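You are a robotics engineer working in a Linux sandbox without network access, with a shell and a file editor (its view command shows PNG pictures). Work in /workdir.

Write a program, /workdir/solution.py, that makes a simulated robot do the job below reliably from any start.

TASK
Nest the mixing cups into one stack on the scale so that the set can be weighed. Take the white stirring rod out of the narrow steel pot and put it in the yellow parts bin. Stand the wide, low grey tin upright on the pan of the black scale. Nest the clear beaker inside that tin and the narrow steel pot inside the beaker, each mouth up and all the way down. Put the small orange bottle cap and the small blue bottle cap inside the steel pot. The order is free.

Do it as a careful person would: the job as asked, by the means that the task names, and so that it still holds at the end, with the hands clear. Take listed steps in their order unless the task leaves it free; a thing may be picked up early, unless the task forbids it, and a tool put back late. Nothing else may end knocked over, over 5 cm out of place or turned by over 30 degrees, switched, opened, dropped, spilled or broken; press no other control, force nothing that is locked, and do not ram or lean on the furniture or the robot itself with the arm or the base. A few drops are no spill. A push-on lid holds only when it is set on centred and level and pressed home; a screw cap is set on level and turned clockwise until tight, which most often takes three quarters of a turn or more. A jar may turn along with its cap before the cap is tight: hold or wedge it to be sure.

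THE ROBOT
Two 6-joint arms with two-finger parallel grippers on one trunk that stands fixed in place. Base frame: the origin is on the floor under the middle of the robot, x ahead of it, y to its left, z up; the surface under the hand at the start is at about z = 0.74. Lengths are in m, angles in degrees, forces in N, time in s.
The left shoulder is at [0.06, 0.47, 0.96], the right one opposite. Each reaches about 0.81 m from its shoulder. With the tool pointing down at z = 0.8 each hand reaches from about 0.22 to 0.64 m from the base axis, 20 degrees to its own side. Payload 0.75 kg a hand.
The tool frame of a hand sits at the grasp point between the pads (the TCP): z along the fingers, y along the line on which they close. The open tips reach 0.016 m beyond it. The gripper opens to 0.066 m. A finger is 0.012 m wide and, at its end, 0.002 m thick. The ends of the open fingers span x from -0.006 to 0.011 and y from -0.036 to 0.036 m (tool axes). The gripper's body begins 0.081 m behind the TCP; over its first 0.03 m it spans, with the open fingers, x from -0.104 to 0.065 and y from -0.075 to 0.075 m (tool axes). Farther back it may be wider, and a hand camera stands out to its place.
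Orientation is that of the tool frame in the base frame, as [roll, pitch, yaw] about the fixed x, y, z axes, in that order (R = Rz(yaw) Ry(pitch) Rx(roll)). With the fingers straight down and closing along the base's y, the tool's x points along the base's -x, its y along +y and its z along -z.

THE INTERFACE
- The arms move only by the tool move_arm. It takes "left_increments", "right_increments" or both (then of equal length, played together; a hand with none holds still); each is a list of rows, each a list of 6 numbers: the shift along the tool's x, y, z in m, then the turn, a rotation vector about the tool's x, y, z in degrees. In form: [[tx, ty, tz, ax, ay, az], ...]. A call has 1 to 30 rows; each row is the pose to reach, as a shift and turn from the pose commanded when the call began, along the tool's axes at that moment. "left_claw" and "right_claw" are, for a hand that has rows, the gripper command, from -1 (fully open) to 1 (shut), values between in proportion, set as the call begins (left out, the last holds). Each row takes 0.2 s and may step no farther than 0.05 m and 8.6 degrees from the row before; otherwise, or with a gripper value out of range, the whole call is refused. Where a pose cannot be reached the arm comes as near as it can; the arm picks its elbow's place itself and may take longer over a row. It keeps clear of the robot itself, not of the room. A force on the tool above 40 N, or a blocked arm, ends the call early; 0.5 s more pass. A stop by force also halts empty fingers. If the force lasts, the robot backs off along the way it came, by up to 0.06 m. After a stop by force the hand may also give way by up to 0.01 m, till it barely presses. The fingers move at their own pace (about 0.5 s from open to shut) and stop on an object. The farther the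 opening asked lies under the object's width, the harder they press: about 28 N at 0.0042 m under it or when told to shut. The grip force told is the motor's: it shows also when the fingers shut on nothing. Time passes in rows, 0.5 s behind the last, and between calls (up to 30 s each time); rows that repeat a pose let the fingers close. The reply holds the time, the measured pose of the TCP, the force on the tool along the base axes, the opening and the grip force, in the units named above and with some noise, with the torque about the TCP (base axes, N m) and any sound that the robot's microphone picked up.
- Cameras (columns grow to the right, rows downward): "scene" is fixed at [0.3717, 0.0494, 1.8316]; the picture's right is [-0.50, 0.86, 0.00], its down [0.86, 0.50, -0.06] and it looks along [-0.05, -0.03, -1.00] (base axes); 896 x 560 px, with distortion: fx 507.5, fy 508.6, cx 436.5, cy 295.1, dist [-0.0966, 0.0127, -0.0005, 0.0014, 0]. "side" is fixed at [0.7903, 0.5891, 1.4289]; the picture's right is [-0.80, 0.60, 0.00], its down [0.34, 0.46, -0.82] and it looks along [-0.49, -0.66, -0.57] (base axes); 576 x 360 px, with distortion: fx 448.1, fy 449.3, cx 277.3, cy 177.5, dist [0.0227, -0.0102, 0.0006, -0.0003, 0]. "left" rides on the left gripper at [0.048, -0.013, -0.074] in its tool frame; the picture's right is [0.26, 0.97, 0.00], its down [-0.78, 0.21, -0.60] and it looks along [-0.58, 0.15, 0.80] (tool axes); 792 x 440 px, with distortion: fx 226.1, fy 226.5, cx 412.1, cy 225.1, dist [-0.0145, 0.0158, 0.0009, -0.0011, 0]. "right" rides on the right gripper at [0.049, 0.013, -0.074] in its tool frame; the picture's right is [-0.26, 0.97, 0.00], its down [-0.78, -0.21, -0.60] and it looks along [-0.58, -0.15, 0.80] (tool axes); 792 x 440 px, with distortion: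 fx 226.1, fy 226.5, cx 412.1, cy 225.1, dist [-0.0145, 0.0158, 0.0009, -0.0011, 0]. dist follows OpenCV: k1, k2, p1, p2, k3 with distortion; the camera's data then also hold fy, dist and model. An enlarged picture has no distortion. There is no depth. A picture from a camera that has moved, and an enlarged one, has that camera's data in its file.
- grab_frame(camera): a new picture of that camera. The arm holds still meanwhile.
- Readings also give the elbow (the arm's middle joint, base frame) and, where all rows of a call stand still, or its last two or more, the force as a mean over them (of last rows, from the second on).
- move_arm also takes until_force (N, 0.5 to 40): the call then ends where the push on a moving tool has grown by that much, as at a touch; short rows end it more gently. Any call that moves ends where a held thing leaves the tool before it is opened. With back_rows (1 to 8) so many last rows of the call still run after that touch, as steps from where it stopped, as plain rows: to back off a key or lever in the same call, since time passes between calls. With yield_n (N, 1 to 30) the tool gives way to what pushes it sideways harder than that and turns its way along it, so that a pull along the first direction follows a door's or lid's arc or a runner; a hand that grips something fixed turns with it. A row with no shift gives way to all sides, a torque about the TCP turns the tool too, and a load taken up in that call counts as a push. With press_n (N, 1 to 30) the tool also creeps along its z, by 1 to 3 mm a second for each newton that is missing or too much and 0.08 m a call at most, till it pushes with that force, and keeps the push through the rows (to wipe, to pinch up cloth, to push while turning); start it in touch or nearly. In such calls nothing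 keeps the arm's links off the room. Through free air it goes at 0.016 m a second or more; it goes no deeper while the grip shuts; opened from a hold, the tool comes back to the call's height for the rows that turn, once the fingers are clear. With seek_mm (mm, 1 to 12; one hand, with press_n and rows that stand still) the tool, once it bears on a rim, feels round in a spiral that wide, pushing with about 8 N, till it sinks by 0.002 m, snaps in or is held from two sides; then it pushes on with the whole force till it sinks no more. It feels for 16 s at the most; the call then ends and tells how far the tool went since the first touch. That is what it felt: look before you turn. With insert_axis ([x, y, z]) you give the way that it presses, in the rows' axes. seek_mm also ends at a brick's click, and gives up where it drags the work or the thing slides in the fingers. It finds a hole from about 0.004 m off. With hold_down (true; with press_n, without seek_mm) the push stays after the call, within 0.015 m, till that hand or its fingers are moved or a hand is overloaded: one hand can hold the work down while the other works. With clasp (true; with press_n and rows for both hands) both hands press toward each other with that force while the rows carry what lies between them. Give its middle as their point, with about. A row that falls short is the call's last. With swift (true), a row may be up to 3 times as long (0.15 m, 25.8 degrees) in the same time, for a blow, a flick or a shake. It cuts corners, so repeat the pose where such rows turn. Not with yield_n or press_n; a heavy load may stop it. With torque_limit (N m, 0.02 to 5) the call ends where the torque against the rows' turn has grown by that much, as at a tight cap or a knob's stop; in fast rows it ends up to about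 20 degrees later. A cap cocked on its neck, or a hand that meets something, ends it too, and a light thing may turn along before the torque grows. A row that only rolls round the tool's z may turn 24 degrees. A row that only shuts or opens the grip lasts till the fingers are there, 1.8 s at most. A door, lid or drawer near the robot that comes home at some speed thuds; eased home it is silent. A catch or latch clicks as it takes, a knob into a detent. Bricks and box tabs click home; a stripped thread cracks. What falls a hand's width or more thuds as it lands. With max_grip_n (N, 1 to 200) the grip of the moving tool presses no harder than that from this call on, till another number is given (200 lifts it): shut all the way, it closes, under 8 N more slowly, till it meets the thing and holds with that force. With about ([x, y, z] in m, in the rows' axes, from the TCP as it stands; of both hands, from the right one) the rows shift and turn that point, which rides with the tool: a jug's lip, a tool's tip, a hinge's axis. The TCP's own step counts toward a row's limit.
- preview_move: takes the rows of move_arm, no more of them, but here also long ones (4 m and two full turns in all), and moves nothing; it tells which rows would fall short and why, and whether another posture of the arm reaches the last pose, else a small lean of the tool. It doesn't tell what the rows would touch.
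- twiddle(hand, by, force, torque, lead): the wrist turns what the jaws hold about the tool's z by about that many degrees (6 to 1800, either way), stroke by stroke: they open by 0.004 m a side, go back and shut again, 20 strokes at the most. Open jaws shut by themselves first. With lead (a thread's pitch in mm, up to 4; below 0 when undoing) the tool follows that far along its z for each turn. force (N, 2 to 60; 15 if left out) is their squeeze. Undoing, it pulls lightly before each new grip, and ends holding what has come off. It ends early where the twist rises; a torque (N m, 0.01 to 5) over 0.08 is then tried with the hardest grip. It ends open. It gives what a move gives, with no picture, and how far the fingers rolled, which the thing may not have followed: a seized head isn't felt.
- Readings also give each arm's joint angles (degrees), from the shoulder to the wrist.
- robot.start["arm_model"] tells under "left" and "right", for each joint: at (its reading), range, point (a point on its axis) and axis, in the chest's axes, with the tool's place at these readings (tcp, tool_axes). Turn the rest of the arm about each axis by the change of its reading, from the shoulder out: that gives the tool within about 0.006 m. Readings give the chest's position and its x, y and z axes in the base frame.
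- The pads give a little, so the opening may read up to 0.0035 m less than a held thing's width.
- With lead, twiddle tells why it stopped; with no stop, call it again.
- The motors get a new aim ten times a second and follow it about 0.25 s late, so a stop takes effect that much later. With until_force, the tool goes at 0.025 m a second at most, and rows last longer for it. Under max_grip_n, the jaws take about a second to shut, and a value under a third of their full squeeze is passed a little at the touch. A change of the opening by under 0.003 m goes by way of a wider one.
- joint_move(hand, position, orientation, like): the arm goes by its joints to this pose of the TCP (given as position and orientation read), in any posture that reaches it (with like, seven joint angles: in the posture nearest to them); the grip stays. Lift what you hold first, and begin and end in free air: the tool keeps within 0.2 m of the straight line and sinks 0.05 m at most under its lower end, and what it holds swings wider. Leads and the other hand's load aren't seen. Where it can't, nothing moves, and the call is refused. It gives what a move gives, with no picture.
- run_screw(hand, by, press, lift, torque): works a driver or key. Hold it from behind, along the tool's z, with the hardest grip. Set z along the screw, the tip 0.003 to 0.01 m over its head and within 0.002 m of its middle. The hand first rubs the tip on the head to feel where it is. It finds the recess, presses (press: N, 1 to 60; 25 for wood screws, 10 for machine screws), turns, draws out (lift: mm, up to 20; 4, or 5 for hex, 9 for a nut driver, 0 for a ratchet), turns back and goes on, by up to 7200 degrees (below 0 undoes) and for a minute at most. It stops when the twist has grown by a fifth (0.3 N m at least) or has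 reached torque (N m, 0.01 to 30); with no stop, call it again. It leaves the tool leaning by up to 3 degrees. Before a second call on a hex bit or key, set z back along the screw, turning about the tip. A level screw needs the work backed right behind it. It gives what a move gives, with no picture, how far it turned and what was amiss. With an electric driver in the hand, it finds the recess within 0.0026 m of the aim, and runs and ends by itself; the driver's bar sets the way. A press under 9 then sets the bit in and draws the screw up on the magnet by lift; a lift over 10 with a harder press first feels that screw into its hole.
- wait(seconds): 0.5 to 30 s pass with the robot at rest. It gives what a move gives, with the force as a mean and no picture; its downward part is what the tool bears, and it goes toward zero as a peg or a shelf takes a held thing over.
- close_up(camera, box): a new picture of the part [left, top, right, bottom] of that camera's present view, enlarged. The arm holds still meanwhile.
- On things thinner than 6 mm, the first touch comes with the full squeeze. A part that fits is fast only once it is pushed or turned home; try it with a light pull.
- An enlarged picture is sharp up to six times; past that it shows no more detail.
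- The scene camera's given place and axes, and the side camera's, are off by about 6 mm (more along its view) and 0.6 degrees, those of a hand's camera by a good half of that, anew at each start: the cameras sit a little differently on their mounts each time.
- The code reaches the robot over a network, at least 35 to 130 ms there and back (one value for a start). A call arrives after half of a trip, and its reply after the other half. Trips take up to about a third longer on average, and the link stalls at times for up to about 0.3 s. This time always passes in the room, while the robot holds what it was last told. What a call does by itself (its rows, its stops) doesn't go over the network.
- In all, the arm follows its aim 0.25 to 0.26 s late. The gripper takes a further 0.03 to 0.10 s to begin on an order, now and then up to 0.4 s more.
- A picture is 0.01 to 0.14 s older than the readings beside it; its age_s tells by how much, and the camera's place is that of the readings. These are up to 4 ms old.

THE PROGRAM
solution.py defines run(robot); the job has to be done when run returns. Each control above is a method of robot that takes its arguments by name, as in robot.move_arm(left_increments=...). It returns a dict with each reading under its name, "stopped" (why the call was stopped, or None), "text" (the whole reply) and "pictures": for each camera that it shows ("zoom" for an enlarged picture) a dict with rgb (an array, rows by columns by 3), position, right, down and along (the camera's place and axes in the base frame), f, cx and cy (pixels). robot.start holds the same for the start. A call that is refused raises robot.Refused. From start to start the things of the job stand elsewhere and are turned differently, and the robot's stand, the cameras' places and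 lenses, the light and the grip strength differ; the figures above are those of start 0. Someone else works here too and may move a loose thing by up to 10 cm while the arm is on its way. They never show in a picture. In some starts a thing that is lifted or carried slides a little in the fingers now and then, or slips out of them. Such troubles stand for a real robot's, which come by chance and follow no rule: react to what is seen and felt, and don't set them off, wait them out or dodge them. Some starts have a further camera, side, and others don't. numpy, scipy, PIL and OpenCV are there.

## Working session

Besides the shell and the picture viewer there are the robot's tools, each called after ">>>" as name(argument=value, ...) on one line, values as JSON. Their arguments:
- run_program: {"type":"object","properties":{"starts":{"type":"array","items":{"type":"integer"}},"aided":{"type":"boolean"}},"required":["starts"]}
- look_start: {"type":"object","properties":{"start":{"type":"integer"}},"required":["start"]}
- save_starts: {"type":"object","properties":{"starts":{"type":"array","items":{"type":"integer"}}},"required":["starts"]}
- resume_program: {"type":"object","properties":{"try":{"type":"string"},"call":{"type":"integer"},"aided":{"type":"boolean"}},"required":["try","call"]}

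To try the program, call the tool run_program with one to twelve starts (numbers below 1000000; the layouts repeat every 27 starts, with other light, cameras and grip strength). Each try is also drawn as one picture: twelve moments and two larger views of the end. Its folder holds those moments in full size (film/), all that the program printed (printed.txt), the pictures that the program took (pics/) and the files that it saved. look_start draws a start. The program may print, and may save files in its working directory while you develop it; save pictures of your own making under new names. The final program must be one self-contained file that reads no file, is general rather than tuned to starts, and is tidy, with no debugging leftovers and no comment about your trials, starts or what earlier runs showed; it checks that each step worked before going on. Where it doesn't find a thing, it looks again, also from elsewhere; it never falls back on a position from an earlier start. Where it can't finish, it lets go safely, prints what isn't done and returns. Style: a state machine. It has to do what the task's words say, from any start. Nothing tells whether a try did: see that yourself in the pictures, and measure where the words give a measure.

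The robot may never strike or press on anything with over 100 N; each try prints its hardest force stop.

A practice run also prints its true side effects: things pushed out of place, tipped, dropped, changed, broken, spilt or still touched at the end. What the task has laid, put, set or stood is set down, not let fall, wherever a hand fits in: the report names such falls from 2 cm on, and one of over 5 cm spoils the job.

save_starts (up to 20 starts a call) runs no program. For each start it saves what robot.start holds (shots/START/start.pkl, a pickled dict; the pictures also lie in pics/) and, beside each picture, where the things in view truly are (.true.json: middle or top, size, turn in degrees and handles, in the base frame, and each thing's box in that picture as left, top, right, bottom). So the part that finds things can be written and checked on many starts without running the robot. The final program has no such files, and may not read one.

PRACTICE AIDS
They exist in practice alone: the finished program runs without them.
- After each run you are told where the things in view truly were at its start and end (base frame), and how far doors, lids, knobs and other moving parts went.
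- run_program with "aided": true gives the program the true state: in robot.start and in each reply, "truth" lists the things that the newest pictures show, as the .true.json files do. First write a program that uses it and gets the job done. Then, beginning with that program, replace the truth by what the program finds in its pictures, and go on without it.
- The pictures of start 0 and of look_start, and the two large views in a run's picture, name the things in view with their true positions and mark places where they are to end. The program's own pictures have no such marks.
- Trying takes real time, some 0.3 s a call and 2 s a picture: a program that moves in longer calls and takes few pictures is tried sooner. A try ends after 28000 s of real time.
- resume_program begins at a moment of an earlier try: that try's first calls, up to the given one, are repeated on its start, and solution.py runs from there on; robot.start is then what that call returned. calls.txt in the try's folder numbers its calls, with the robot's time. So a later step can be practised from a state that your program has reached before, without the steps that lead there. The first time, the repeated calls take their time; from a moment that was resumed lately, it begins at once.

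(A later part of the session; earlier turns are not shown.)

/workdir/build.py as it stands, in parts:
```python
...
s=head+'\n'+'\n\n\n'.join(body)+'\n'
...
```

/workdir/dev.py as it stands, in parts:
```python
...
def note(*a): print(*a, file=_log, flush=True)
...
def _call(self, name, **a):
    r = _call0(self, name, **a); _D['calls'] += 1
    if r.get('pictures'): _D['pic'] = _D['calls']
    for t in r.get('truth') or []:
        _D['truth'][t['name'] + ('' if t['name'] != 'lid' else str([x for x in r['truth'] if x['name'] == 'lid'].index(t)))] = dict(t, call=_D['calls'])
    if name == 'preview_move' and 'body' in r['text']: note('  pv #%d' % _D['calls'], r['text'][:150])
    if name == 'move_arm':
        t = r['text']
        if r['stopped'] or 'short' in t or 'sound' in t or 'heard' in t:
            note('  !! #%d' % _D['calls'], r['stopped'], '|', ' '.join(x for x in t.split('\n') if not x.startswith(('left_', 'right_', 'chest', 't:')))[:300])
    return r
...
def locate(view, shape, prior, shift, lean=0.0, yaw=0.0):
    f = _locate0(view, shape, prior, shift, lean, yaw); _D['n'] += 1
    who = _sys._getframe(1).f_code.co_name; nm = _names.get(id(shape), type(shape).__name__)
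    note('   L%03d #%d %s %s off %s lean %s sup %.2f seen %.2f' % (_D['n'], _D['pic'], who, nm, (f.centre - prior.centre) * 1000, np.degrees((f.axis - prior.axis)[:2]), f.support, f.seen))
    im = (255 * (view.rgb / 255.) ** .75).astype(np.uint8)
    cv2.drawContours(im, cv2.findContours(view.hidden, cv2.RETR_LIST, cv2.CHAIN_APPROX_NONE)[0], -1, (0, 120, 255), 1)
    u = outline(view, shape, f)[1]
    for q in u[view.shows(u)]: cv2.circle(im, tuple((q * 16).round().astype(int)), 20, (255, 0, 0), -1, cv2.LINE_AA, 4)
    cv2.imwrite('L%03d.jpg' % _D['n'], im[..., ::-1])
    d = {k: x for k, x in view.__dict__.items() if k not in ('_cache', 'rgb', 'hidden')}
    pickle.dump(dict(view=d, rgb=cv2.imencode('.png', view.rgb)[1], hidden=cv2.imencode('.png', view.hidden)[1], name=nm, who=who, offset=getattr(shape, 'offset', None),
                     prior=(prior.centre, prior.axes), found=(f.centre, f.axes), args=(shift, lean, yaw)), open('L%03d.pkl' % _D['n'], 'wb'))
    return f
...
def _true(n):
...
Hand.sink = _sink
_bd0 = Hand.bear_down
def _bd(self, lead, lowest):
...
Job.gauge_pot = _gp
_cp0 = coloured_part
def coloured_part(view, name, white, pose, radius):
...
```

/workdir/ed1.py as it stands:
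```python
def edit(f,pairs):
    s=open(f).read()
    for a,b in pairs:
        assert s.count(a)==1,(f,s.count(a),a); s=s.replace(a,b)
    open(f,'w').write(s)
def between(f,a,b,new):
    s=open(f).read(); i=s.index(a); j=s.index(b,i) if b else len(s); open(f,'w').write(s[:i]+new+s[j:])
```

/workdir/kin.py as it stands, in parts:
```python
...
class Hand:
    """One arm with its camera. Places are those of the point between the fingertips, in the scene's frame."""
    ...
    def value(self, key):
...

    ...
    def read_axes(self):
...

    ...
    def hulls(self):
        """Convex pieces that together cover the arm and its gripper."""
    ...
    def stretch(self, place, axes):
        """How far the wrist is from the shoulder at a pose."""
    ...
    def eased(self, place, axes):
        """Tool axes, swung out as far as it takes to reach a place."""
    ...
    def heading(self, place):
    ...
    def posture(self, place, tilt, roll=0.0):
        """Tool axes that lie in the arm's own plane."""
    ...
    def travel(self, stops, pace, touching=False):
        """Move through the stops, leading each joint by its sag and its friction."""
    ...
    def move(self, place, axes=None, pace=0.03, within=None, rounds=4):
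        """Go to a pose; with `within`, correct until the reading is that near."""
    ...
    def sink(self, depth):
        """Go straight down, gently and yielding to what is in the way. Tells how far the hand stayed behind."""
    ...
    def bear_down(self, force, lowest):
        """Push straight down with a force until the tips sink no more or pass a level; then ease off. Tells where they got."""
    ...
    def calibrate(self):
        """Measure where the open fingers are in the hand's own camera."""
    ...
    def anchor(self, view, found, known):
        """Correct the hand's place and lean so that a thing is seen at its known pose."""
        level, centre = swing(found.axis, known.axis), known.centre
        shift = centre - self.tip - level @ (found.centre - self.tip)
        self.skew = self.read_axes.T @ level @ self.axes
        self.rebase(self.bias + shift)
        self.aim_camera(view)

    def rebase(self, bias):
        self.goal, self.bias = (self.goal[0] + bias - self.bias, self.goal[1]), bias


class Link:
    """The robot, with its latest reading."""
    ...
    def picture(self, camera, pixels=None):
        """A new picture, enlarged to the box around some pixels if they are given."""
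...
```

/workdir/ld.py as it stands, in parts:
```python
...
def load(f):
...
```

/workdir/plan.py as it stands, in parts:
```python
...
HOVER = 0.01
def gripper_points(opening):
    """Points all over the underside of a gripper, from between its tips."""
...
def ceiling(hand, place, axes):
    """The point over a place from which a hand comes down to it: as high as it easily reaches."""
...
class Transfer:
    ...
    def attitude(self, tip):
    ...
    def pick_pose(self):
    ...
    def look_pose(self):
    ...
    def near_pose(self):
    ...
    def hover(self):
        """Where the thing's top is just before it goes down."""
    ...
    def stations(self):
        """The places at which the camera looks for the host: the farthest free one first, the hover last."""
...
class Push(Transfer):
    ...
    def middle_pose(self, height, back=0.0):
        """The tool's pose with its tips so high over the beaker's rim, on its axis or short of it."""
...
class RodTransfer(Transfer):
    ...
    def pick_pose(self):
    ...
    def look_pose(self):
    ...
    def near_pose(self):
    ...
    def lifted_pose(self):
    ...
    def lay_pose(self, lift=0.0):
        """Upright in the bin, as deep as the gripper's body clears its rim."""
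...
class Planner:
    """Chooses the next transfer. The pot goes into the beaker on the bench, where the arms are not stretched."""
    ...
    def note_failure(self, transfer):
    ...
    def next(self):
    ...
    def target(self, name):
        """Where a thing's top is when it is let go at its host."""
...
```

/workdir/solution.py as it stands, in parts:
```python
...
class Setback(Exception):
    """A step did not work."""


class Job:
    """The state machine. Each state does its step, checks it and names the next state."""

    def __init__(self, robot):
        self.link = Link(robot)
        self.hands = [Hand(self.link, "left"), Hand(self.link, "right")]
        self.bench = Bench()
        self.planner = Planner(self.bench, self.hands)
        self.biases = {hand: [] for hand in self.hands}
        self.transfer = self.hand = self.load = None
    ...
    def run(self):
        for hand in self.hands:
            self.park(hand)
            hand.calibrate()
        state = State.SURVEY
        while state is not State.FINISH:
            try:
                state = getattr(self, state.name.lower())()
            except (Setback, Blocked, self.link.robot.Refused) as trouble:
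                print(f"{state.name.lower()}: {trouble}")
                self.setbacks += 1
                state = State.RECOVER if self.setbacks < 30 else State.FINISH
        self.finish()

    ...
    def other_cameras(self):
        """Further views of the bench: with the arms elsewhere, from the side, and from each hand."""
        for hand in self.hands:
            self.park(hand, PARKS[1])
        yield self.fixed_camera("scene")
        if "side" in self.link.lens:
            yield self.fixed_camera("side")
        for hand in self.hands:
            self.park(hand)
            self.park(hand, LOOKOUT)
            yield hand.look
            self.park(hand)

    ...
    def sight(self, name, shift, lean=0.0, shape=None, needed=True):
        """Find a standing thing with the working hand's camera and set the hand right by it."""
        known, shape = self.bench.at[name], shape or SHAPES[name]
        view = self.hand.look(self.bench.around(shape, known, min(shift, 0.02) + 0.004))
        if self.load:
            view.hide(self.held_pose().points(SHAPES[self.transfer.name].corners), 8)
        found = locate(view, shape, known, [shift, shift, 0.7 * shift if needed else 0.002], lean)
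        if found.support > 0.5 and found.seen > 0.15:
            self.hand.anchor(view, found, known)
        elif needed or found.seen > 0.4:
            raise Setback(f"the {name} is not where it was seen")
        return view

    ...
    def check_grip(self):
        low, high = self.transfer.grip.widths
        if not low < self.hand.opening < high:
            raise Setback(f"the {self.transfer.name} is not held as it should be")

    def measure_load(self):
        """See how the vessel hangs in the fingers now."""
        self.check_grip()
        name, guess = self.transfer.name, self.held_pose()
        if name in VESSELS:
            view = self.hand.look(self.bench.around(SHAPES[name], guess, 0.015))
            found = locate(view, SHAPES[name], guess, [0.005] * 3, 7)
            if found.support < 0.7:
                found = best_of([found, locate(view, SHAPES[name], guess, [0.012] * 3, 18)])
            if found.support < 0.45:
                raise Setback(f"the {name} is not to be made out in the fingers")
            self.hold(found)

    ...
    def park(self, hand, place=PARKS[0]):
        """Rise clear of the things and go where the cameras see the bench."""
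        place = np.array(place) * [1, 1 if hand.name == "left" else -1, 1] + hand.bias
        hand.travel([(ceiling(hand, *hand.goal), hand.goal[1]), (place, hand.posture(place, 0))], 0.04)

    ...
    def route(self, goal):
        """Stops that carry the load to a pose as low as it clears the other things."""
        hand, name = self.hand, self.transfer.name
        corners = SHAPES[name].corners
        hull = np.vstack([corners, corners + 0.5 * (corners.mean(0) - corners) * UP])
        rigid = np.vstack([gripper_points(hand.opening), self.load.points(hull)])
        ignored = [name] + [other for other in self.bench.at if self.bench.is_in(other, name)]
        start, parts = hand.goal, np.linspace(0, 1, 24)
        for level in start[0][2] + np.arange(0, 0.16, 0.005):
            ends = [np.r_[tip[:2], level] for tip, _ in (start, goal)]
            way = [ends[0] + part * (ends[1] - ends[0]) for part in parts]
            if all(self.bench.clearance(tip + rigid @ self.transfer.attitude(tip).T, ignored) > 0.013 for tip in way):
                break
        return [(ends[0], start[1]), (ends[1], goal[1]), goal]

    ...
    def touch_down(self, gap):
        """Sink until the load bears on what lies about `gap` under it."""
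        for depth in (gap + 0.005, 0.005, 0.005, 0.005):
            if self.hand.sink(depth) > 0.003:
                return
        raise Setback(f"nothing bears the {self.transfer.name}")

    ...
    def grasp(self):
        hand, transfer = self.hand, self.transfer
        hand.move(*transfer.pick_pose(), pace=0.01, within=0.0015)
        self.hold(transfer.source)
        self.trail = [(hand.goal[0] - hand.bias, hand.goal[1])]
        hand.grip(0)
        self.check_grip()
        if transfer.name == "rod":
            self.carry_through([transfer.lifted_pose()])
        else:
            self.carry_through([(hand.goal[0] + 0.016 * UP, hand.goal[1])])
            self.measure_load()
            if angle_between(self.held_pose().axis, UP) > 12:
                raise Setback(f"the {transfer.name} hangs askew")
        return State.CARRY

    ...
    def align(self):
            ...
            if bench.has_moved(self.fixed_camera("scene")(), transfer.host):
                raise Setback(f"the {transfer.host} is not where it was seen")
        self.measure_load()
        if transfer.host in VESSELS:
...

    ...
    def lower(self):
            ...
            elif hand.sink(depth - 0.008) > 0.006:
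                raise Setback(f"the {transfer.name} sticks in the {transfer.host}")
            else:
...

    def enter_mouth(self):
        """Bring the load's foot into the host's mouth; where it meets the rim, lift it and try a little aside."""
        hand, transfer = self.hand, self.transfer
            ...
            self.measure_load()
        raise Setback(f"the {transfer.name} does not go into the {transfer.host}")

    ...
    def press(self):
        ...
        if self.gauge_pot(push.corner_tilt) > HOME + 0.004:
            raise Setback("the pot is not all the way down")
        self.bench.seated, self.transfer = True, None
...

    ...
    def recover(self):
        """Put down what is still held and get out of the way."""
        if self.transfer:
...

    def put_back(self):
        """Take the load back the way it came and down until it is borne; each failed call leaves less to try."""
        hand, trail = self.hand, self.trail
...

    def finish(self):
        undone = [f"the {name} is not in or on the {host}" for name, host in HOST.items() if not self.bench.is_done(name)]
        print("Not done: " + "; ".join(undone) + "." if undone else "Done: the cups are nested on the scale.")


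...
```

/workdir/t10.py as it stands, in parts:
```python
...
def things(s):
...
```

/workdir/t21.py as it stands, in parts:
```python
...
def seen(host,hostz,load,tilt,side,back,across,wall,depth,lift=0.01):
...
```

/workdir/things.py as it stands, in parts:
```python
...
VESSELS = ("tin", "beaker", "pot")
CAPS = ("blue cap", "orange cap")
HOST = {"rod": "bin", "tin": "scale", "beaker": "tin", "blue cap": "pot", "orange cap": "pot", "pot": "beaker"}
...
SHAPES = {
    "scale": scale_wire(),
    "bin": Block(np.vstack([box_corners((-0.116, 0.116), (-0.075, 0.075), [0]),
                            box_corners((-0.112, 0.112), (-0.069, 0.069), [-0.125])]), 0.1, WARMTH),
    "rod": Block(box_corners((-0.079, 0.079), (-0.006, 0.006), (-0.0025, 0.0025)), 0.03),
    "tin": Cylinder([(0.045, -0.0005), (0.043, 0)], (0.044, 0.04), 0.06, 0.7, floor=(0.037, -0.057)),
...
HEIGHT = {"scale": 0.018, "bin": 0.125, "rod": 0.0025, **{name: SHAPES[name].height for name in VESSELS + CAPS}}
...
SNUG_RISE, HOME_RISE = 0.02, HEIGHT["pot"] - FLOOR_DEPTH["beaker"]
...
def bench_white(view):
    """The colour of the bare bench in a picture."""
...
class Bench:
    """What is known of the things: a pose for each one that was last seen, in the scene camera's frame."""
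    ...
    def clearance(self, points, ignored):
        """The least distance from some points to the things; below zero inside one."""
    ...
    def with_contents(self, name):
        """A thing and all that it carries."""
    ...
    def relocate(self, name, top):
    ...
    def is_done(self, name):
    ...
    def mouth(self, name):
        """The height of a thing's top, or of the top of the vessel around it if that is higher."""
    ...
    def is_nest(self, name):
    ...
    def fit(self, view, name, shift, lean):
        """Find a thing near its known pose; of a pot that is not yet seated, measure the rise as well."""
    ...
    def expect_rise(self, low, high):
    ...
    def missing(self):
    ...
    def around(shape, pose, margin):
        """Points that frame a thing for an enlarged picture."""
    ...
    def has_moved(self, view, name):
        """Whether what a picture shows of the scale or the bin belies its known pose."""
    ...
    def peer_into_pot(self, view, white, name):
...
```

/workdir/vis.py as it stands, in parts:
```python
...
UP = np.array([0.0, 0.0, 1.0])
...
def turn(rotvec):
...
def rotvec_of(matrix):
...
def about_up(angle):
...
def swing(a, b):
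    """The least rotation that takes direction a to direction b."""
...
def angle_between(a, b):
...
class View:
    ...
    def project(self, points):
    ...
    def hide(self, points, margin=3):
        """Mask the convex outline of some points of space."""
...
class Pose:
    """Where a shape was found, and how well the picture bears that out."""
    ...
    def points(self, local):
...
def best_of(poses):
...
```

```bash
cd /workdir && cat > job.py <<'EOF'
from plan import *

State = Enum("State", "SURVEY PLAN APPROACH GRASP CARRY ALIGN LOWER RELEASE PRESS SEAT RECOVER FINISH")
PARKS = ((0.27, 0.39, 1.08), (0.2, 0.6, 1.12))
LOOKOUT = (0.3, 0.2, 1.06)
SPREAD = 0.044  # the opening at which both fingers bear on the inside of the pot's rim

# How far from its known pose a hand's camera may see a thing: sideways, in height, and in lean.
Leeway = namedtuple("Leeway", "side height lean")
FIRST, USUAL, CARRIED = Leeway(0.035, 0.02, 7), Leeway(0.02, 0.008, 4), Leeway(0.014, 0.007, 4)
NEAR, TRACKED = Leeway(0.008, 0.005, 3), Leeway(0.006, 0.002, 0)


class Setback(Exception):
    """A step did not work."""


class Job:
    """The state machine. Each state does its step, checks it and names the next state."""

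    def __init__(self, robot):
        self.link = Link(robot)
        self.hands = [Hand(self.link, "left"), Hand(self.link, "right")]
        self.bench = Bench()
        self.planner = Planner(self.bench, self.hands)
        self.corrections = {hand: [] for hand in self.hands}
        self.transfer = self.hand = self.load = None
        self.trail, self.setbacks, self.searches = [], 0, Counter()

    def run(self):
        for hand in self.hands:
            self.park(hand)
            hand.calibrate()
        state = State.SURVEY
        while state is not State.FINISH:
            try:
                state = getattr(self, state.name.lower())()
            except (Setback, Blocked, self.link.robot.Refused) as trouble:
                print(f"{state.name.lower()}: {trouble}")
                self.setbacks += 1
                state = State.RECOVER if self.setbacks < 30 else State.FINISH
        self.finish()

    # Looking

    def fixed_camera(self, name):
        def look(points=None):
            view = self.link.picture(name, None if points is None else self.link.lens[name].project(points))
            for hand in self.hands:
                for hull in hand.hulls():
                    view.hide(hull)
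            return view
        return look

    def other_cameras(self):
        """Further views of the bench: with the arms elsewhere, from the side, and from each hand."""
        for hand in self.hands:
            self.park(hand, PARKS[1])
        yield self.fixed_camera("scene")
        if "side" in self.link.lens:
            yield self.fixed_camera("side")
        for hand in self.hands:
            self.park(hand)
            self.park(hand, LOOKOUT)
            yield hand.look
            self.park(hand)

    def held_pose(self):
        return Pose(self.hand.tip + self.hand.axes @ self.load.centre, self.hand.axes @ self.load.axes)

    def hold(self, pose):
        self.load = Pose(self.hand.axes.T @ (pose.centre - self.hand.tip), self.hand.axes.T @ pose.axes)

    def sight(self, name, leeway):
        """Find a standing thing with the working hand's camera and set the hand right by it."""
        bench, known = self.bench, self.bench.at[name]
        view = self.hand.look(bench.around(bench.shape(name), known, min(leeway.side, 0.02) + 0.004))
        if self.load:
            view.hide(self.held_pose().points(SHAPES[self.transfer.name].corners), 8)
        found = bench.fit(view, name, [leeway.side, leeway.side, leeway.height], leeway.lean * (name in VESSELS))
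        if found.support > 0.5 and found.seen > 0.15:
            self.hand.anchor(view, found, known)
        elif leeway is not TRACKED or found.seen > 0.4:
            raise Setback(f"the {name} is not where it was seen")

    def check_grip(self):
        low, high = self.transfer.grip.widths
        if not low < self.hand.opening < high:
            raise Setback(f"the {self.transfer.name} is not held as it should be")

    def measure_load(self):
        """See how the vessel hangs in the fingers now."""
        self.check_grip()
        name, guess = self.transfer.name, self.held_pose()
        if name in VESSELS:
            shape = self.bench.shape(name)
            view = self.hand.look(self.bench.around(shape, guess, 0.015))
            found = locate(view, shape, guess, [0.005] * 3, 7)
            if found.support < 0.7:
                found = best_of([found, locate(view, shape, guess, [0.012] * 3, 18)])
            if found.support < 0.45:
                raise Setback(f"the {name} is not to be made out in the fingers")
            self.hold(found)

    # Moving

    def park(self, hand, place=PARKS[0]):
        """Rise clear of the things and go where the cameras see the bench."""
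        place = np.array(place) * [1, 1 if hand.name == "left" else -1, 1] + hand.bias
        hand.travel([(ceiling(hand, *hand.goal), hand.goal[1]), (place, hand.posture(place, 0))], 0.04)

    def come_to(self, pose, name):
        """Come down to a pose that has a thing in view, and make sure that the thing has stayed in its place."""
        hand, earlier, before = self.hand, self.corrections[self.hand], self.hand.bias
        hand.travel([(ceiling(hand, *pose), pose[1]), pose], 0.04)
        self.sight(name, USUAL if earlier else FIRST)
        if earlier and np.linalg.norm(hand.bias - before) > 0.014 and not self.planner.failures[self.planner.goal]:
            raise Setback(f"the {name} seems to have been moved")
        earlier.append(np.r_[hand.bias, rotvec_of(hand.skew)])

    def upright_at(self, top):
        """The tool's pose that holds the load upright, or as nearly so as the arm can, with its foot under a place."""
        hand, height, tip = self.hand, HEIGHT[self.transfer.name], top
        for _ in range(4):
            axes = self.transfer.attitude(tip)
            axes = hand.eased(tip, swing(axes @ hand.skew @ self.load.axis, UP) @ axes)
            tip = top - height * UP - axes @ hand.skew @ (self.load.centre - height * self.load.axis)
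        return tip, axes

    def route(self, goal):
        """Stops that carry the load to a pose as low as it clears the other things."""
        hand, name = self.hand, self.transfer.name
        corners = SHAPES[name].corners
        hull = np.vstack([corners, corners + 0.5 * (corners.mean(0) - corners) * UP])
        rigid, ignored = np.vstack([gripper_points(hand.opening), self.load.points(hull)]), self.bench.with_contents(name)
        start, parts = hand.goal, np.linspace(0, 1, 24)
        for level in start[0][2] + np.arange(0, 0.16, 0.005):
            ends = [np.r_[tip[:2], level] for tip, _ in (start, goal)]
            way = [ends[0] + part * (ends[1] - ends[0]) for part in parts]
            if all(self.bench.clearance(tip + rigid @ self.transfer.attitude(tip).T, ignored) > 0.013 for tip in way):
                break
        return [(end, hand.eased(end, axes)) for end, (_, axes) in zip(ends, (start, goal))] + [goal]

    def carry_through(self, stops):
        self.trail += [(tip - self.hand.bias, axes) for tip, axes in stops]
        self.hand.travel(stops, 0.025)
        self.check_grip()

    def touch_down(self, gap):
        """Sink until the load bears on what lies about `gap` under it."""
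        name = self.transfer.name
        if not any(self.hand.sink(depth) > 0.003 for depth in (gap + 0.005, 0.005, 0.005, 0.005)):
            raise Setback(f"nothing bears the {name}")
        if self.held_pose().centre[2] > self.transfer.target[2] + 0.012:
            raise Setback(f"the {name} does not go all the way down")

    def withdraw(self, opening):
        """Loosen the fingers and rise straight out of what they were at."""
        self.hand.grip(opening)
        self.load, above = None, self.hand.tip + 0.04 * UP
        self.hand.move(above, self.hand.eased(above, self.hand.goal[1]), pace=0.012)

    def leave(self):
        self.transfer = None
        for hand in self.hands:
            self.park(hand)
        return State.SURVEY

    # States

    def survey(self):
        self.bench.survey(self.fixed_camera("scene"), afresh=True)
        self.searches.update(self.bench.missing())
        if any(self.searches[name] < 4 for name in self.bench.missing()):
            for camera in self.other_cameras():
                self.bench.survey(camera, afresh=False)
                if not self.bench.missing():
                    break
            for hand in self.hands:
                self.park(hand)
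        return State.PLAN

    def plan(self):
        borrowed = [np.r_[seen[:3], 0, 0, 0] for seen in sum(self.corrections.values(), [])] or [np.zeros(6)]
        for hand in self.hands:
            usual = np.median(self.corrections[hand] or borrowed, 0)
            hand.rebase(usual[:3], turn(usual[3:]))
        self.transfer = self.planner.next() if self.setbacks < 24 else None
        if not self.transfer:
            return State.FINISH
        self.hand = self.transfer.hand
        return State.PRESS if isinstance(self.transfer, Push) else State.APPROACH

    def approach(self):
        hand, transfer = self.hand, self.transfer
        mark = "pot" if transfer.name == "rod" and transfer.leans else transfer.name
        hand.grip(transfer.grip.opening)
        self.come_to(transfer.look_pose(), mark)
        hand.move(*transfer.near_pose(), within=0.002)
        if mark == transfer.name:
            self.sight(mark, NEAR)
        return State.GRASP

    def grasp(self):
        hand, transfer = self.hand, self.transfer
        hand.move(*transfer.pick_pose(), pace=0.01, within=0.0015)
        self.hold(transfer.source)
        self.trail = [(hand.goal[0] - hand.bias, hand.goal[1])]
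        hand.grip(0)
        self.check_grip()
        if transfer.name == "rod":
            self.carry_through([transfer.lifted_pose()])
        else:
            self.carry_through([(hand.goal[0] + 0.016 * UP, hand.goal[1])])
            self.measure_load()
            if angle_between(self.held_pose().axis, UP) > 12:
                raise Setback(f"the {transfer.name} hangs askew")
        return State.CARRY

    def carry(self):
        hand, transfer = self.hand, self.transfer
        if transfer.name == "rod":
            over = transfer.lay_pose(0.155)
            self.carry_through([(np.r_[hand.goal[0][:2], max(hand.goal[0][2], over[0][2] + 0.04)], hand.goal[1]),
                                (over[0] + 0.04 * UP, over[1]), over])
        else:
            self.carry_through(self.route(transfer.pose(transfer.stations()[0])))
        return State.ALIGN

    def align(self):
        """Check on the host. A vessel is measured from beside it, then followed while the load moves over its mouth."""
        transfer = self.transfer
        if transfer.host in ("scale", "bin") and self.bench.has_moved(self.fixed_camera("scene")(), transfer.host):
            raise Setback(f"the {transfer.host} is not where it was seen")
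        self.measure_load()
        if transfer.host in VESSELS:
            self.sight(transfer.host, CARRIED)
            for station in transfer.stations()[1:]:
                self.carry_through([self.upright_at(station)])
                self.measure_load()
                self.sight(transfer.host, TRACKED)
        return State.LOWER

    def lower(self):
        hand, transfer = self.hand, self.transfer
        if transfer.name == "rod":
            hand.move(*transfer.lay_pose(0.008), pace=0.02)
            hand.sink(0.008)
        elif transfer.host in VESSELS:
            self.enter_mouth()
            depth = self.held_pose().centre[2] - transfer.target[2]
            if transfer.name in CAPS:
                hand.sink(depth)
            elif hand.sink(depth - 0.008) > 0.006:
                raise Setback(f"the {transfer.name} sticks in the {transfer.host}")
            else:
                self.touch_down(0.008)
        else:
            hand.move(*self.upright_at(transfer.hover()), pace=0.015, within=0.003)
            self.touch_down(HOVER)
        self.check_grip()
        return State.RELEASE

    def enter_mouth(self):
        """Bring the load's foot into the host's mouth; where it meets the rim, lift it and try a little aside."""
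        hand, transfer = self.hand, self.transfer
        steps = about_up(hand.heading(transfer.target))[:, :2] * 0.003
        for aside in ((0, 0), (1, 0), (-1, 0), (0, 1), (0, -1), (2, 0), (-2, 0), (1, 1), (1, -1), (-1, 1), (-1, -1)):
            tip, axes = self.upright_at(transfer.hover() + steps @ aside)
            hand.move(tip, axes, pace=0.01, within=0.001)
            if hand.sink(HOVER + 0.01) < 0.005:
                return
            hand.move(tip + 0.004 * UP, axes, pace=0.01)
            self.measure_load()
        raise Setback(f"the {transfer.name} does not go into the {transfer.host}")

    def release(self):
        bench, transfer = self.bench, self.transfer
        self.withdraw(transfer.grip.release)
        if transfer.name != "rod":
            bench.relocate(transfer.name, transfer.target)
        if transfer.name in CAPS and transfer.host:
            view = self.hand.look()
            bench.peer_into_pot(view, bench_white(view), transfer.name)
        return self.leave()

    def press(self):
        """The pot is a close fit and slides down only under a steady push: spread fingers bear inside its rim."""
        bench, hand, push = self.bench, self.hand, self.transfer
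        rim = push.target[2]
        hand.grip(SPREAD)
        self.come_to(push.middle_pose(0.065, 0.015 + 0.001 * push.tilt), "beaker")
        hand.move(*push.middle_pose(max(bench.rise, 0) + 0.015), within=0.002)
        self.sight("beaker", NEAR)
        hand.move(*push.middle_pose(bench.rise - 0.002), pace=0.01, within=0.0015)
        bench.expect_rise(HOME_RISE, SNUG_RISE + 0.01)
        depth = rim - hand.bear_down(22, rim - 0.024)
        self.withdraw(push.grip.opening)
        if depth < 0.008:
            raise Setback("the pot does not slide down the beaker")
        bench.expect_rise(HOME_RISE, 0.003)
        return State.SEAT

    def seat(self):
        """With the beaker's wall loosely between the fingers, the inner one pushes the pot's rim the rest of the way."""
        bench, hand, push = self.bench, self.hand, self.transfer
        rim = push.target[2]
        for pose in (push.look_pose(), push.near_pose()):
            hand.move(*pose, within=0.002)
            self.sight("beaker", NEAR)
        self.straddle_wall()
        depth = rim - hand.bear_down(18, rim + HOME_RISE - 0.006)
        straddled = push.grip.widths[0] < hand.opening < push.grip.widths[1]
        self.withdraw(push.grip.release)
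        hand.move(*push.look_pose())
        self.sight("beaker", NEAR)
        if not straddled or depth < 0.006:
            raise Setback("the pot is not all the way down")
        bench.rise, bench.seated = HOME_RISE, True
        return self.leave()

    def straddle_wall(self):
        """Shut the fingers lightly on the beaker's wall, above the pot's rim."""
        hand, grip = self.hand, self.transfer.grip
        tip, axes = self.transfer.pick_pose()
        for _ in range(6):
            hand.move(tip, axes, pace=0.01, within=0.001)
            hand.grip(0, force=3)
            if grip.widths[0] < hand.opening < grip.widths[1]:
                return
            tip = tip + (0.0015 if hand.opening > grip.widths[0] else -0.0015) * UP
            hand.grip(grip.opening)
        raise Setback("the fingers find no room on the beaker's wall")

    def recover(self):
        """Put down what is still held and get out of the way."""
        transfer = self.transfer
        if transfer:
            self.planner.note_failure(transfer)
        if self.load:
            self.put_back()
        if self.load or isinstance(transfer, Push):
            self.withdraw(transfer.grip.release)
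        return self.leave()

    def put_back(self):
        """Take the load back the way it came and down until it is borne; each failed call leaves less to try."""
        hand, trail = self.hand, self.trail
        self.trail = None if not trail else []
        if trail is None or hand.opening < self.transfer.grip.widths[0]:
            return
        if trail:
            stops = [(tip + hand.bias + 0.01 * UP, axes) for tip, axes in reversed(trail)]
            stops.insert(0, (np.r_[hand.tip[:2], max(hand.tip[2], stops[0][0][2])], hand.goal[1]))
            hand.travel([(tip, hand.eased(tip, axes)) for tip, axes in stops], 0.02)
        for _ in range(3 if trail else 30):
            if hand.sink(0.006) > 0.003:
                break

    def finish(self):
        undone = [f"the {name} is not in or on the {host}" for name, host in HOST.items() if not self.bench.is_done(name)]
        print("Not done: " + "; ".join(undone) + "." if undone else "Done: the cups are nested on the scale.")


def run(robot):
    Job(robot).run()
EOF
python - <<'EOF'
from ed1 import *
edit('kin.py',[('''        self.skew = self.read_axes.T @ level @ self.axes
        self.rebase(self.bias + shift)
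''','''        self.rebase(self.bias + shift, self.read_axes.T @ level @ self.axes)
'''),('''    def rebase(self, bias):
        self.goal, self.bias = (self.goal[0] + bias - self.bias, self.goal[1]), bias
''','''    def rebase(self, bias, skew):
        self.goal, self.bias, self.skew = (self.goal[0] + bias - self.bias, self.goal[1]), bias, skew
''')])
edit('dev.py',[("offset=getattr(shape, 'offset', None)","offset=getattr(shape, 'shift', None)"),
("""            note('  !! #%d' % _D['calls'], r['stopped'], '|',""","""            h = _D['job'] and _D['job'].hand
            if h: note('  !! stretch %.3f F %s tip %s goal %s' % (h.stretch(h.tip, h.read_axes), h.value('ft_force'), h.tip * 1000, h.goal[0] * 1000))
            note('  !! #%d' % _D['calls'], r['stopped'], '|',""")])
between('dev.py','_bd0 = Hand.bear_down','_cp0 = coloured_part','''def _rise():
    a, b = _true('pot'), _true('beaker')
    return ' TRUE rise %.1f tilts %s %s' % ((a[0][2] + .04 - b[0][2] - .0478) * 1000, a[1], b[1]) if a and b else ''
_bd0 = Hand.bear_down
def _bd(self, force, lowest):
    j = _D['job']; rim = j.bench.at['beaker'].centre; z = []; n0 = Hand.nudge; a = self.tip; t0 = j.link.reading['t']
    def nud(s, shift):
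        z.append('%.1f/%.0f/%.0f' % ((s.tip[2] - rim[2]) * 1000, (s.tip[2] - s.goal[0][2]) * 1000, s.value('ft_force')[2])); _D['side'] = (s.tip - a)[:2] * 1000; _D['F'] = s.value('ft_force'); return n0(s, shift)
    Hand.nudge = nud
    try: r = _bd0(self, force, lowest)
    finally:
        Hand.nudge = n0
        if _D['truth']: _call(j.link, 'grab_frame', camera=self.name)
        note('   bear #%d %.0f s from %s z/lead/F' % (_D['calls'], j.link.reading['t'] - t0, (a - rim) * 1000), ' '.join(z), 'side', _D['side'], 'F', _D['F'], 'w %.4f' % self.opening, _rise())
    return r
Hand.bear_down = _bd
_fit0 = Bench.fit
def _fit(self, view, name, shift, lean):
    f = _fit0(self, view, name, shift, lean)
    if self.is_nest(name): note('   gauge %.1f off %s sup %.2f' % (self.rise * 1000, (f.centre - self.at[name].centre) * 1000, f.support), _rise())
    return f
Bench.fit = _fit
_grip0 = Hand.grip
def _grip(self, opening, force=200):
    _grip0(self, opening, force)
    if opening == 0: note('   shut #%d w %.4f Fg %.1f tip %s' % (_D['calls'], self.opening, self.value('gripper_force'), (self.tip - _D['job'].transfer.source.centre) * 1000))
Hand.grip = _grip
''')
EOF
grep -n "rebase" *.py | grep -v "^solution\|^e_\|^t[0-9]"; python build.py; cat ld.py; cat t18.py
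```

```text
job.py:187:            hand.rebase(usual[:3], turn(usual[3:]))
kin.py:281:        self.rebase(self.bias + shift, self.read_axes.T @ level @ self.axes)
kin.py:284:    def rebase(self, bias, skew):
1883 lines
from things import *
import pickle
np.set_printoptions(suppress=True,precision=1,linewidth=200)
def load(f):
    d=pickle.load(open(f,'rb')); v=View.__new__(View); v.__dict__.update(d['view']); v.rgb=cv2.imdecode(d['rgb'],-1); v.hidden=cv2.imdecode(d['hidden'],-1); v._cache={}
    sh=Nest(SHAPES['beaker'],SHAPES['pot'],d['offset'][2]) if d['name']=='Nest' else SHAPES.get(d['name'])
    return v,sh,Pose(*d['prior']),Pose(*d['found']),d

def draw(v,sh,p,txt=''):
    im=(255*(v.rgb/255.)**.75).astype(np.uint8); u=outline(v,sh,p)[1]
    for q in u[v.shows(u)]: cv2.circle(im,tuple((q*16).round().astype(int)),20,(255,0,0),-1,cv2.LINE_AA,4)
    im=np.ascontiguousarray(im[...,::-1]); cv2.putText(im,txt,(5,22),0,.7,(0,255,255),2); return im
def sheet(ims,cols,f,w=440):
    ims=[cv2.resize(i,(w,int(w*440/792)),interpolation=cv2.INTER_AREA) for i in ims]
    while len(ims)%cols: ims.append(0*ims[0])
    cv2.imwrite(f,np.vstack([np.hstack(ims[i:i+cols]) for i in range(0,len(ims),cols)]))
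from t10 import *
from plan import *
import sys,time
class R: pass
Hand.clears_robot=lambda *a: True
def world(s):
    r=R(); r.start=start(s); L=Link(r); hands=[Hand(L,'left'),Hand(L,'right')]; th=things(s); B=Bench(); v=L.lens['scene']
    for h,sg in zip(hands,(1,-1)):
        p=np.array([.27,sg*.39,1.08]); q=h.path(h.tip,h.joints(),[(p,h.posture(p,0))],.04)[-1]; at,A,_,_=h.chain.forward(q)
        L.reading=dict(L.reading); L.reading[h.name+'_position']=at; L.reading[h.name+'_orientation']=Rotation.from_matrix(A).as_euler('xyz',degrees=True)
        j=np.zeros(7); j[h.chain.used]=np.degrees(q); L.reading[h.name+'_joint angles']=j; h.goal=p,A
    for n,k in {'scale':'bench scale pan','bin':'repair kit bin','tin':'scrap tin','beaker':'lab beaker','pot':'stirrer pot','blue cap':'blue','orange cap':'orange'}.items():
        t=th[k]; B.settle(v,n,Pose(np.r_[(t.get('centre') or t['top'])[:2],BENCH+HEIGHT[n]],about_up(math.radians(t['yaw']+90))))
    B.at['rod']=leaning_rod(B.at['pot'],-np.pi/2); return B,hands
if __name__=='__main__':
  for s in range(int(sys.argv[1]),int(sys.argv[2])):
    B,hands=world(s); P=Planner(B,hands); o='%2d'%s; t0=time.time()
    for i in range(11):
        t=P.next()
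        if not t: break
        if isinstance(t,Push): o+=' | push %s t%d'%(t.hand.name[0],t.tilt); B.seated=True; B.rise=HOME_RISE
        elif t.name=='rod':
            o+=' rod %s c%.1f'%(t.hand.name[0],t.cost()); B.at['rod']=Pose(B.at['bin'].centre-.1185*UP,B.at['bin'].axes)
        else:
            o+=' | %s%s %s%d%s%s %.1f%s'%(t.name[:3],'' if t.host else '>%.2f,%.2f'%tuple(t.target[:2]),t.hand.name[0],t.tilt,'y%.0f'%np.degrees(t.yaw) if t.yaw else '','+' if t.side>0 else '-' if t.side else '',t.cost(),' S%.0f'%(np.linalg.norm(t.stations()[0]-t.hover())*1000) if t.host=='tin' else '')
            B.relocate(t.name,t.target-(.06*UP if t.name in CAPS and t.host else 0))
    print(o,'%.0fs'%(time.time()-t0),[n for n in HOST if not B.is_done(n)] or '',flush=True)
```

>>> run_program(starts=[81,90], aided=true)

```text
start 81: the program ran to its end; ended at 375 s after 359 calls; force stops 0; side effects: stick pot tipped; resin/cap on the floor; hardener/cap on the floor; picture: runs/030_start81/film.png
truly, at the start (base frame, m): stirring rod middle [0.319, 0.101, 0.816], turned -90.0 degrees; repair kit bin middle [0.458, 0.24, 0.802], turned -1.0 degrees; scrap tin middle [0.326, -0.236, 0.77], turned -1.0 degrees; bench scale pan top [0.487, -0.07, 0.758], turned -90.0 degrees; lab beaker middle [0.52, -0.26, 0.787], turned -4.0 degrees; stirrer pot middle [0.319, 0.12, 0.78], turned -90.0 degrees; lid middle [0.299, 0.0, 0.748], turned -90.0 degrees; lid middle [0.299, -0.13, 0.748], turned -90.0 degrees; bench scale tare button middle [0.383, -0.125, 0.759], slid to -0.0 (shut 0.0, open 0.002); bench scale middle [0.469, -0.07, 0.749], turned -90.0 degrees
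truly, at the end (base frame, m): stirring rod middle [0.459, 0.236, 0.75], turned -92.0 degrees; repair kit bin middle [0.458, 0.24, 0.802], turned -1.0 degrees; scrap tin middle [0.487, -0.069, 0.788], turned -3.0 degrees; bench scale pan top [0.487, -0.07, 0.758], turned -90.0 degrees; lab beaker middle [0.485, -0.068, 0.809], turned 16.0 degrees; lid middle [-0.989, 0.465, 0.008], turned 114.0 degrees; stator middle [0.5, -0.55, 0.907], turned 95.0 degrees; pad of route cards middle [0.37, 0.5, 0.745], turned -90.0 degrees; bench scale tare button middle [0.383, -0.125, 0.759], slid to -0.0 (shut 0.0, open 0.002); sponge middle [0.4, 0.65, 0.756]
truly, parts that move: bench scale tare button slides from 0 (shut) to 2 (open) mm: -0 at the start, -0 to -0 on the way, -0 at the end; barcode scanner trigger turns from 0 (shut) to 12 (open) degrees: -0 at the start, -0 to -0 on the way, -0 at the end; air valve turns from 0 (shut) to 90 (open) degrees: 90 at the start, 90 to 90 on the way, 90 at the end; earthing finger slides from 0 (shut) to 12 (open) mm: 6 at the start, 6 to 6 on the way, 6 at the end
carry: the right arm stopped: stopped in row 12 (right hand): the held thing left the tool; the commanded pose is now the measured one
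Not done: the blue cap is not in or on the pot; the orange cap is not in or on the pot; the pot is not in or on the beaker.

start 90: the program ran to its end; ended at 732 s after 461 calls; force stops 0; side effects: none; picture: runs/030_start90/film.png
truly, at the start (base frame, m): stirring rod middle [0.35, 0.151, 0.816], turned -90.0 degrees; repair kit bin middle [0.495, 0.214, 0.802], turned -4.0 degrees; scrap tin middle [0.378, -0.313, 0.77], turned 127.0 degrees; bench scale pan top [0.518, -0.02, 0.758], turned -90.0 degrees; lab beaker middle [0.422, -0.184, 0.787], turned 50.0 degrees; stirrer pot middle [0.35, 0.17, 0.78], turned -90.0 degrees; lid middle [0.33, 0.05, 0.748], turned -90.0 degrees; lid middle [0.33, -0.08, 0.748], turned -90.0 degrees; bench scale tare button middle [0.414, -0.075, 0.759], slid to -0.0 (shut 0.0, open 0.002); bench scale middle [0.5, -0.02, 0.749], turned -90.0 degrees; bore gauge middle [0.68, -0.2, 0.91], turned -90.0 degrees
truly, at the end (base frame, m): stirring rod middle [0.496, 0.205, 0.75], turned -94.0 degrees; repair kit bin middle [0.496, 0.214, 0.802], turned -3.0 degrees; scrap tin middle [0.505, -0.021, 0.788], turned 143.0 degrees; bench scale pan top [0.518, -0.02, 0.758], turned -90.0 degrees; lab beaker middle [0.504, -0.021, 0.809], turned 41.0 degrees; stirrer pot middle [0.505, -0.02, 0.806], turned -126.0 degrees; lid middle [0.507, -0.015, 0.794], turned -109.0 degrees; lid middle [0.505, -0.013, 0.778], turned -102.0 degrees; stator middle [0.5, -0.55, 0.907], turned 95.0 degrees; pad of route cards middle [0.37, 0.5, 0.745], turned -90.0 degrees; sponge middle [0.4, 0.65, 0.756]
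truly, parts that move: bench scale tare button slides from 0 (shut) to 2 (open) mm: -0 at the start, -0 to -0 on the way, -0 at the end; barcode scanner trigger turns from 0 (shut) to 12 (open) degrees: -0 at the start, -0 to -0 on the way, -0 at the end; air valve turns from 0 (shut) to 90 (open) degrees: 90 at the start, 90 to 90 on the way, 90 at the end; earthing finger slides from 0 (shut) to 12 (open) mm: 6 at the start, 6 to 6 on the way, 6 at the end; index button slides from 0 (shut) to 4 (open) mm: -0 at the start, -0 to -0 on the way, -0 at the end
lower: the left arm stopped: fell short
press: the beaker is not where it was seen
Done: the cups are nested on the scale.
```

```bash
cd /workdir && grep -v "fit_upright\|confirm\|find_\|<genexpr>" runs/030_start81/log.txt | cut -c1-260 | tail -60
```

```text
   L124 #168 fit orange cap off [ 1.3  1.4 -0.2] lean [-0. -0.] sup 0.76 seen 1.00
   L125 #171 fit orange cap off [-0.4 -0.8  0.6] lean [-0. -0.] sup 0.86 seen 1.00
GRASP #171 t=203 w 0.0564 tip [302.8  -3.9 770.7] bias [-3.1 -7.4  1.7] skew [-1.5 -1.2  0.6]
   shut #174 w 0.0344 Fg 24.6 tip [ 1.2 -3.3 -8.8]
  load [-0.6  0.2 -9.1] lean [ 0.1 -0.3] w 0.0344
CARRY #175 t=208 w 0.0344 tip [301.7  -3.4 762.8] bias [-3.1 -7.4  1.7] skew [-1.5 -1.2  0.6]
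ALIGN #176 t=211 w 0.0344 tip [267.1  84.1 839.7] bias [-3.1 -7.4  1.7] skew [-1.5 -1.2  0.6]
   L126 #177 fit pot off [ 1.  -0.8  2.9] lean [-0.7 -1.4] sup 0.87 seen 0.84
   L127 #179 fit pot off [-0.8  1.2  0.1] lean [ 0. -0.] sup 0.86 seen 0.57
   L128 #181 fit pot off [-0.9  0.5 -0.1] lean [ 0. -0.] sup 0.89 seen 0.71
  load [-0.6  0.2 -9.1] lean [-0.2 -0. ] w 0.0344
LOWER #181 t=214 w 0.0344 tip [324.1 118.2 836.4] bias [-2.2 -7.9  0.4] skew [-0.2 -2.1  0.3]
   sink #184 20.0 lag 0.9 side [-0.3 -0.2] F [2.3, -2.5, 6.4] w 0.0344 
   sink #185 4.9 lag 0.8 side [0.2 0.1] F [2.1, -3.1, 6.7] w 0.0344 
RELEASE #185 t=220 w 0.0344 tip [322.5 117.8 813. ] bias [-2.2 -7.9  0.4] skew [-0.2 -2.1  0.3]
   peer #188 orange cap 0.52
SURVEY #190 t=228
  AT scale [491. -74. 758.] bin [462. 238. 865.] tin [492. -72. 818.] beaker [ 525. -263.  835.] pot [321. 120. 820.] blue cap [321. 120. 760.] orange cap [321. 120. 760.] rod [462. 238. 746.] missing []
PLAN #199 t=228
  ==> ('pot', 'right', 0, 1) host beaker tilt 26 cost 2.9 [ 525.4 -262.9  855. ]
APPROACH #200 t=228 w 0.0122 tip [ 271.1 -390.  1078.1] bias [ 0.  -0.4 -1.1] skew [ 0.9 -0.9 -0.2]
   L138 #203 fit pot off [-0.2  0.9 -1.7] lean [-0.7  0.1] sup 0.86 seen 1.00
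   L139 #205 fit pot off [-0.4 -0.1  0.3] lean [-0.  0.] sup 0.93 seen 0.87
GRASP #205 t=239 w 0.0300 tip [295.1 132.3 834.9] bias [ 1.5 -1.4  0.7] skew [ 0.2 -0.8  0.1]
   shut #207 w 0.0030 Fg 24.9 tip [-27.3  14.7 -12. ]
   L140 #209 measure_load pot off [-1.2  0.7  0.9] lean [1.3 1. ] sup 0.76 seen 0.49
  load [ -2.3 -29.5 -11.4] lean [1.6 1.1] w 0.003
CARRY #209 t=243 w 0.0030 tip [295.  131.9 817.9] bias [ 1.5 -1.4  0.7] skew [ 0.2 -0.8  0.1]
  !! stretch 0.511 F [-9.5, -16.6, -2.9] tip [337.7  38.8 929.3] goal [ 509.9 -326.7  914. ]
  !! #210 stopped in row 12 (right hand): the held thing left the tool; the commanded pose is now the measured one | right joints allow a turn about the tool's z of: [170.0, -170.0] heard: thud stopped in row 12 (right hand): the held thing left the tool; the 
  XX Blocked the right arm stopped: stopped in row 12 (right hand): the held thing left the tool; the commanded pose is now the measured one
RECOVER #210 t=246 w 0.0000 tip [337.7  38.8 929.3] bias [ 1.5 -1.4  0.7] skew [ 0.2 -0.8  0.1]
SURVEY #214 t=255
  AT scale [491. -74. 758.] bin [462. 238. 865.] tin [492. -72. 818.] beaker [ 525. -263.  835.] rod [462. 238. 746.] missing ['pot', 'blue cap', 'orange cap']
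PLAN #270 t=296
  ==> ('beaker', 'right', 0, 1) host tin tilt 16 cost 0.6 [491.6 -72.4 857. ]
APPROACH #271 t=296 w 0.0080 tip [ 269.5 -388.1 1080.6] bias [ 0.5 -0.9 -0.1] skew [ 0.6 -0.8 -0. ]
   L183 #274 fit beaker off [-1.3 -0.2 -2.8] lean [-1.4  0.5] sup 0.68 seen 0.97
   L184 #276 fit beaker off [-0.2  0.7  2.2] lean [-0.7 -0.1] sup 0.84 seen 0.82
GRASP #276 t=303 w 0.0340 tip [ 511.3 -230.2  848.6] bias [ 3.9 -2.   1.7] skew [-0.8  0.9  0.4]
   shut #280 w 0.0042 Fg 25.2 tip [-13.3  32.4 -15.1]
   L185 #282 measure_load beaker off [ 2.6  1.8 -2.9] lean [-1.2 -2.3] sup 0.80 seen 0.46
  load [ -3.5 -34.9 -12.3] lean [-0.9 -2.2] w 0.0042
CARRY #282 t=309 w 0.0042 tip [ 509.7 -229.5  831.9] bias [ 3.9 -2.   1.7] skew [-0.8  0.9  0.4]
ALIGN #283 t=312 w 0.0040 tip [ 520.8 -126.   907.9] bias [ 3.9 -2.   1.7] skew [-0.8  0.9  0.4]
   L186 #284 measure_load beaker off [-1.   0.6  1.1] lean [2.3 1.9] sup 0.83 seen 0.43
   L187 #285 fit tin off [ 1.6  3.2 -2.5] lean [1.2 0.7] sup 0.73 seen 0.85
   L188 #287 measure_load beaker off [ 0.3 -0.2 -1.2] lean [-0.1  0.4] sup 0.81 seen 0.43
   L189 #288 fit tin off [-2.1 -1.7  0.4] lean [-0.  0.] sup 0.76 seen 0.59
   L190 #290 measure_load beaker off [0.1 0.1 0.7] lean [ 0.6 -0.5] sup 0.85 seen 0.43
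   L191 #291 fit tin off [-0.8 -2.5  1.4] lean [ 0. -0.] sup 0.79 seen 0.49
  load [ -3.4 -34.2 -12.9] lean [ 0.6 -0.6] w 0.004
LOWER #291 t=316 w 0.0040 tip [466.8 -45.8 910.7] bias [ 3.2 -2.1  2.3] skew [-0.5 -0.5  0.3]
   sink #297 20.0 lag 1.0 side [-0.4 -0.2] F [2.1, 1.4, 4.9] w 0.0040 EST mid [-0.4  2.2] TRUE mid [-3.1  2.6] tilt 1 z [0.832, 0.928] EST foot z 0.8310
   sink #299 38.7 lag 0.6 side [ 0.1 -0.4] F [1.8, 3.1, 5.8] w 0.0040 EST mid [-0.9  1.9] TRUE mid [-3.1  2.6] tilt 1 z [0.809, 0.905] EST foot z 0.8087
   sink #301 13.0 lag 4.6 side [1. 1.] F [1.9, 2.6, 8.5] w 0.0040 EST mid [-0.8  1.5] TRUE mid [-2.1  0.6] tilt 1 z [0.77, 0.866] EST foot z 0.7696
RELEASE #301 t=327 w 0.0040 tip [467.6 -46.3 842.4] bias [ 3.2 -2.1  2.3] skew [-0.5 -0.5  0.3]
SURVEY #305 t=336
  AT scale [491. -74. 758.] bin [462. 238. 865.] tin [491. -71. 818.] beaker [490. -70. 857.] rod [462. 238. 746.] missing ['pot', 'blue cap', 'orange cap']
PLAN #359 t=375
```

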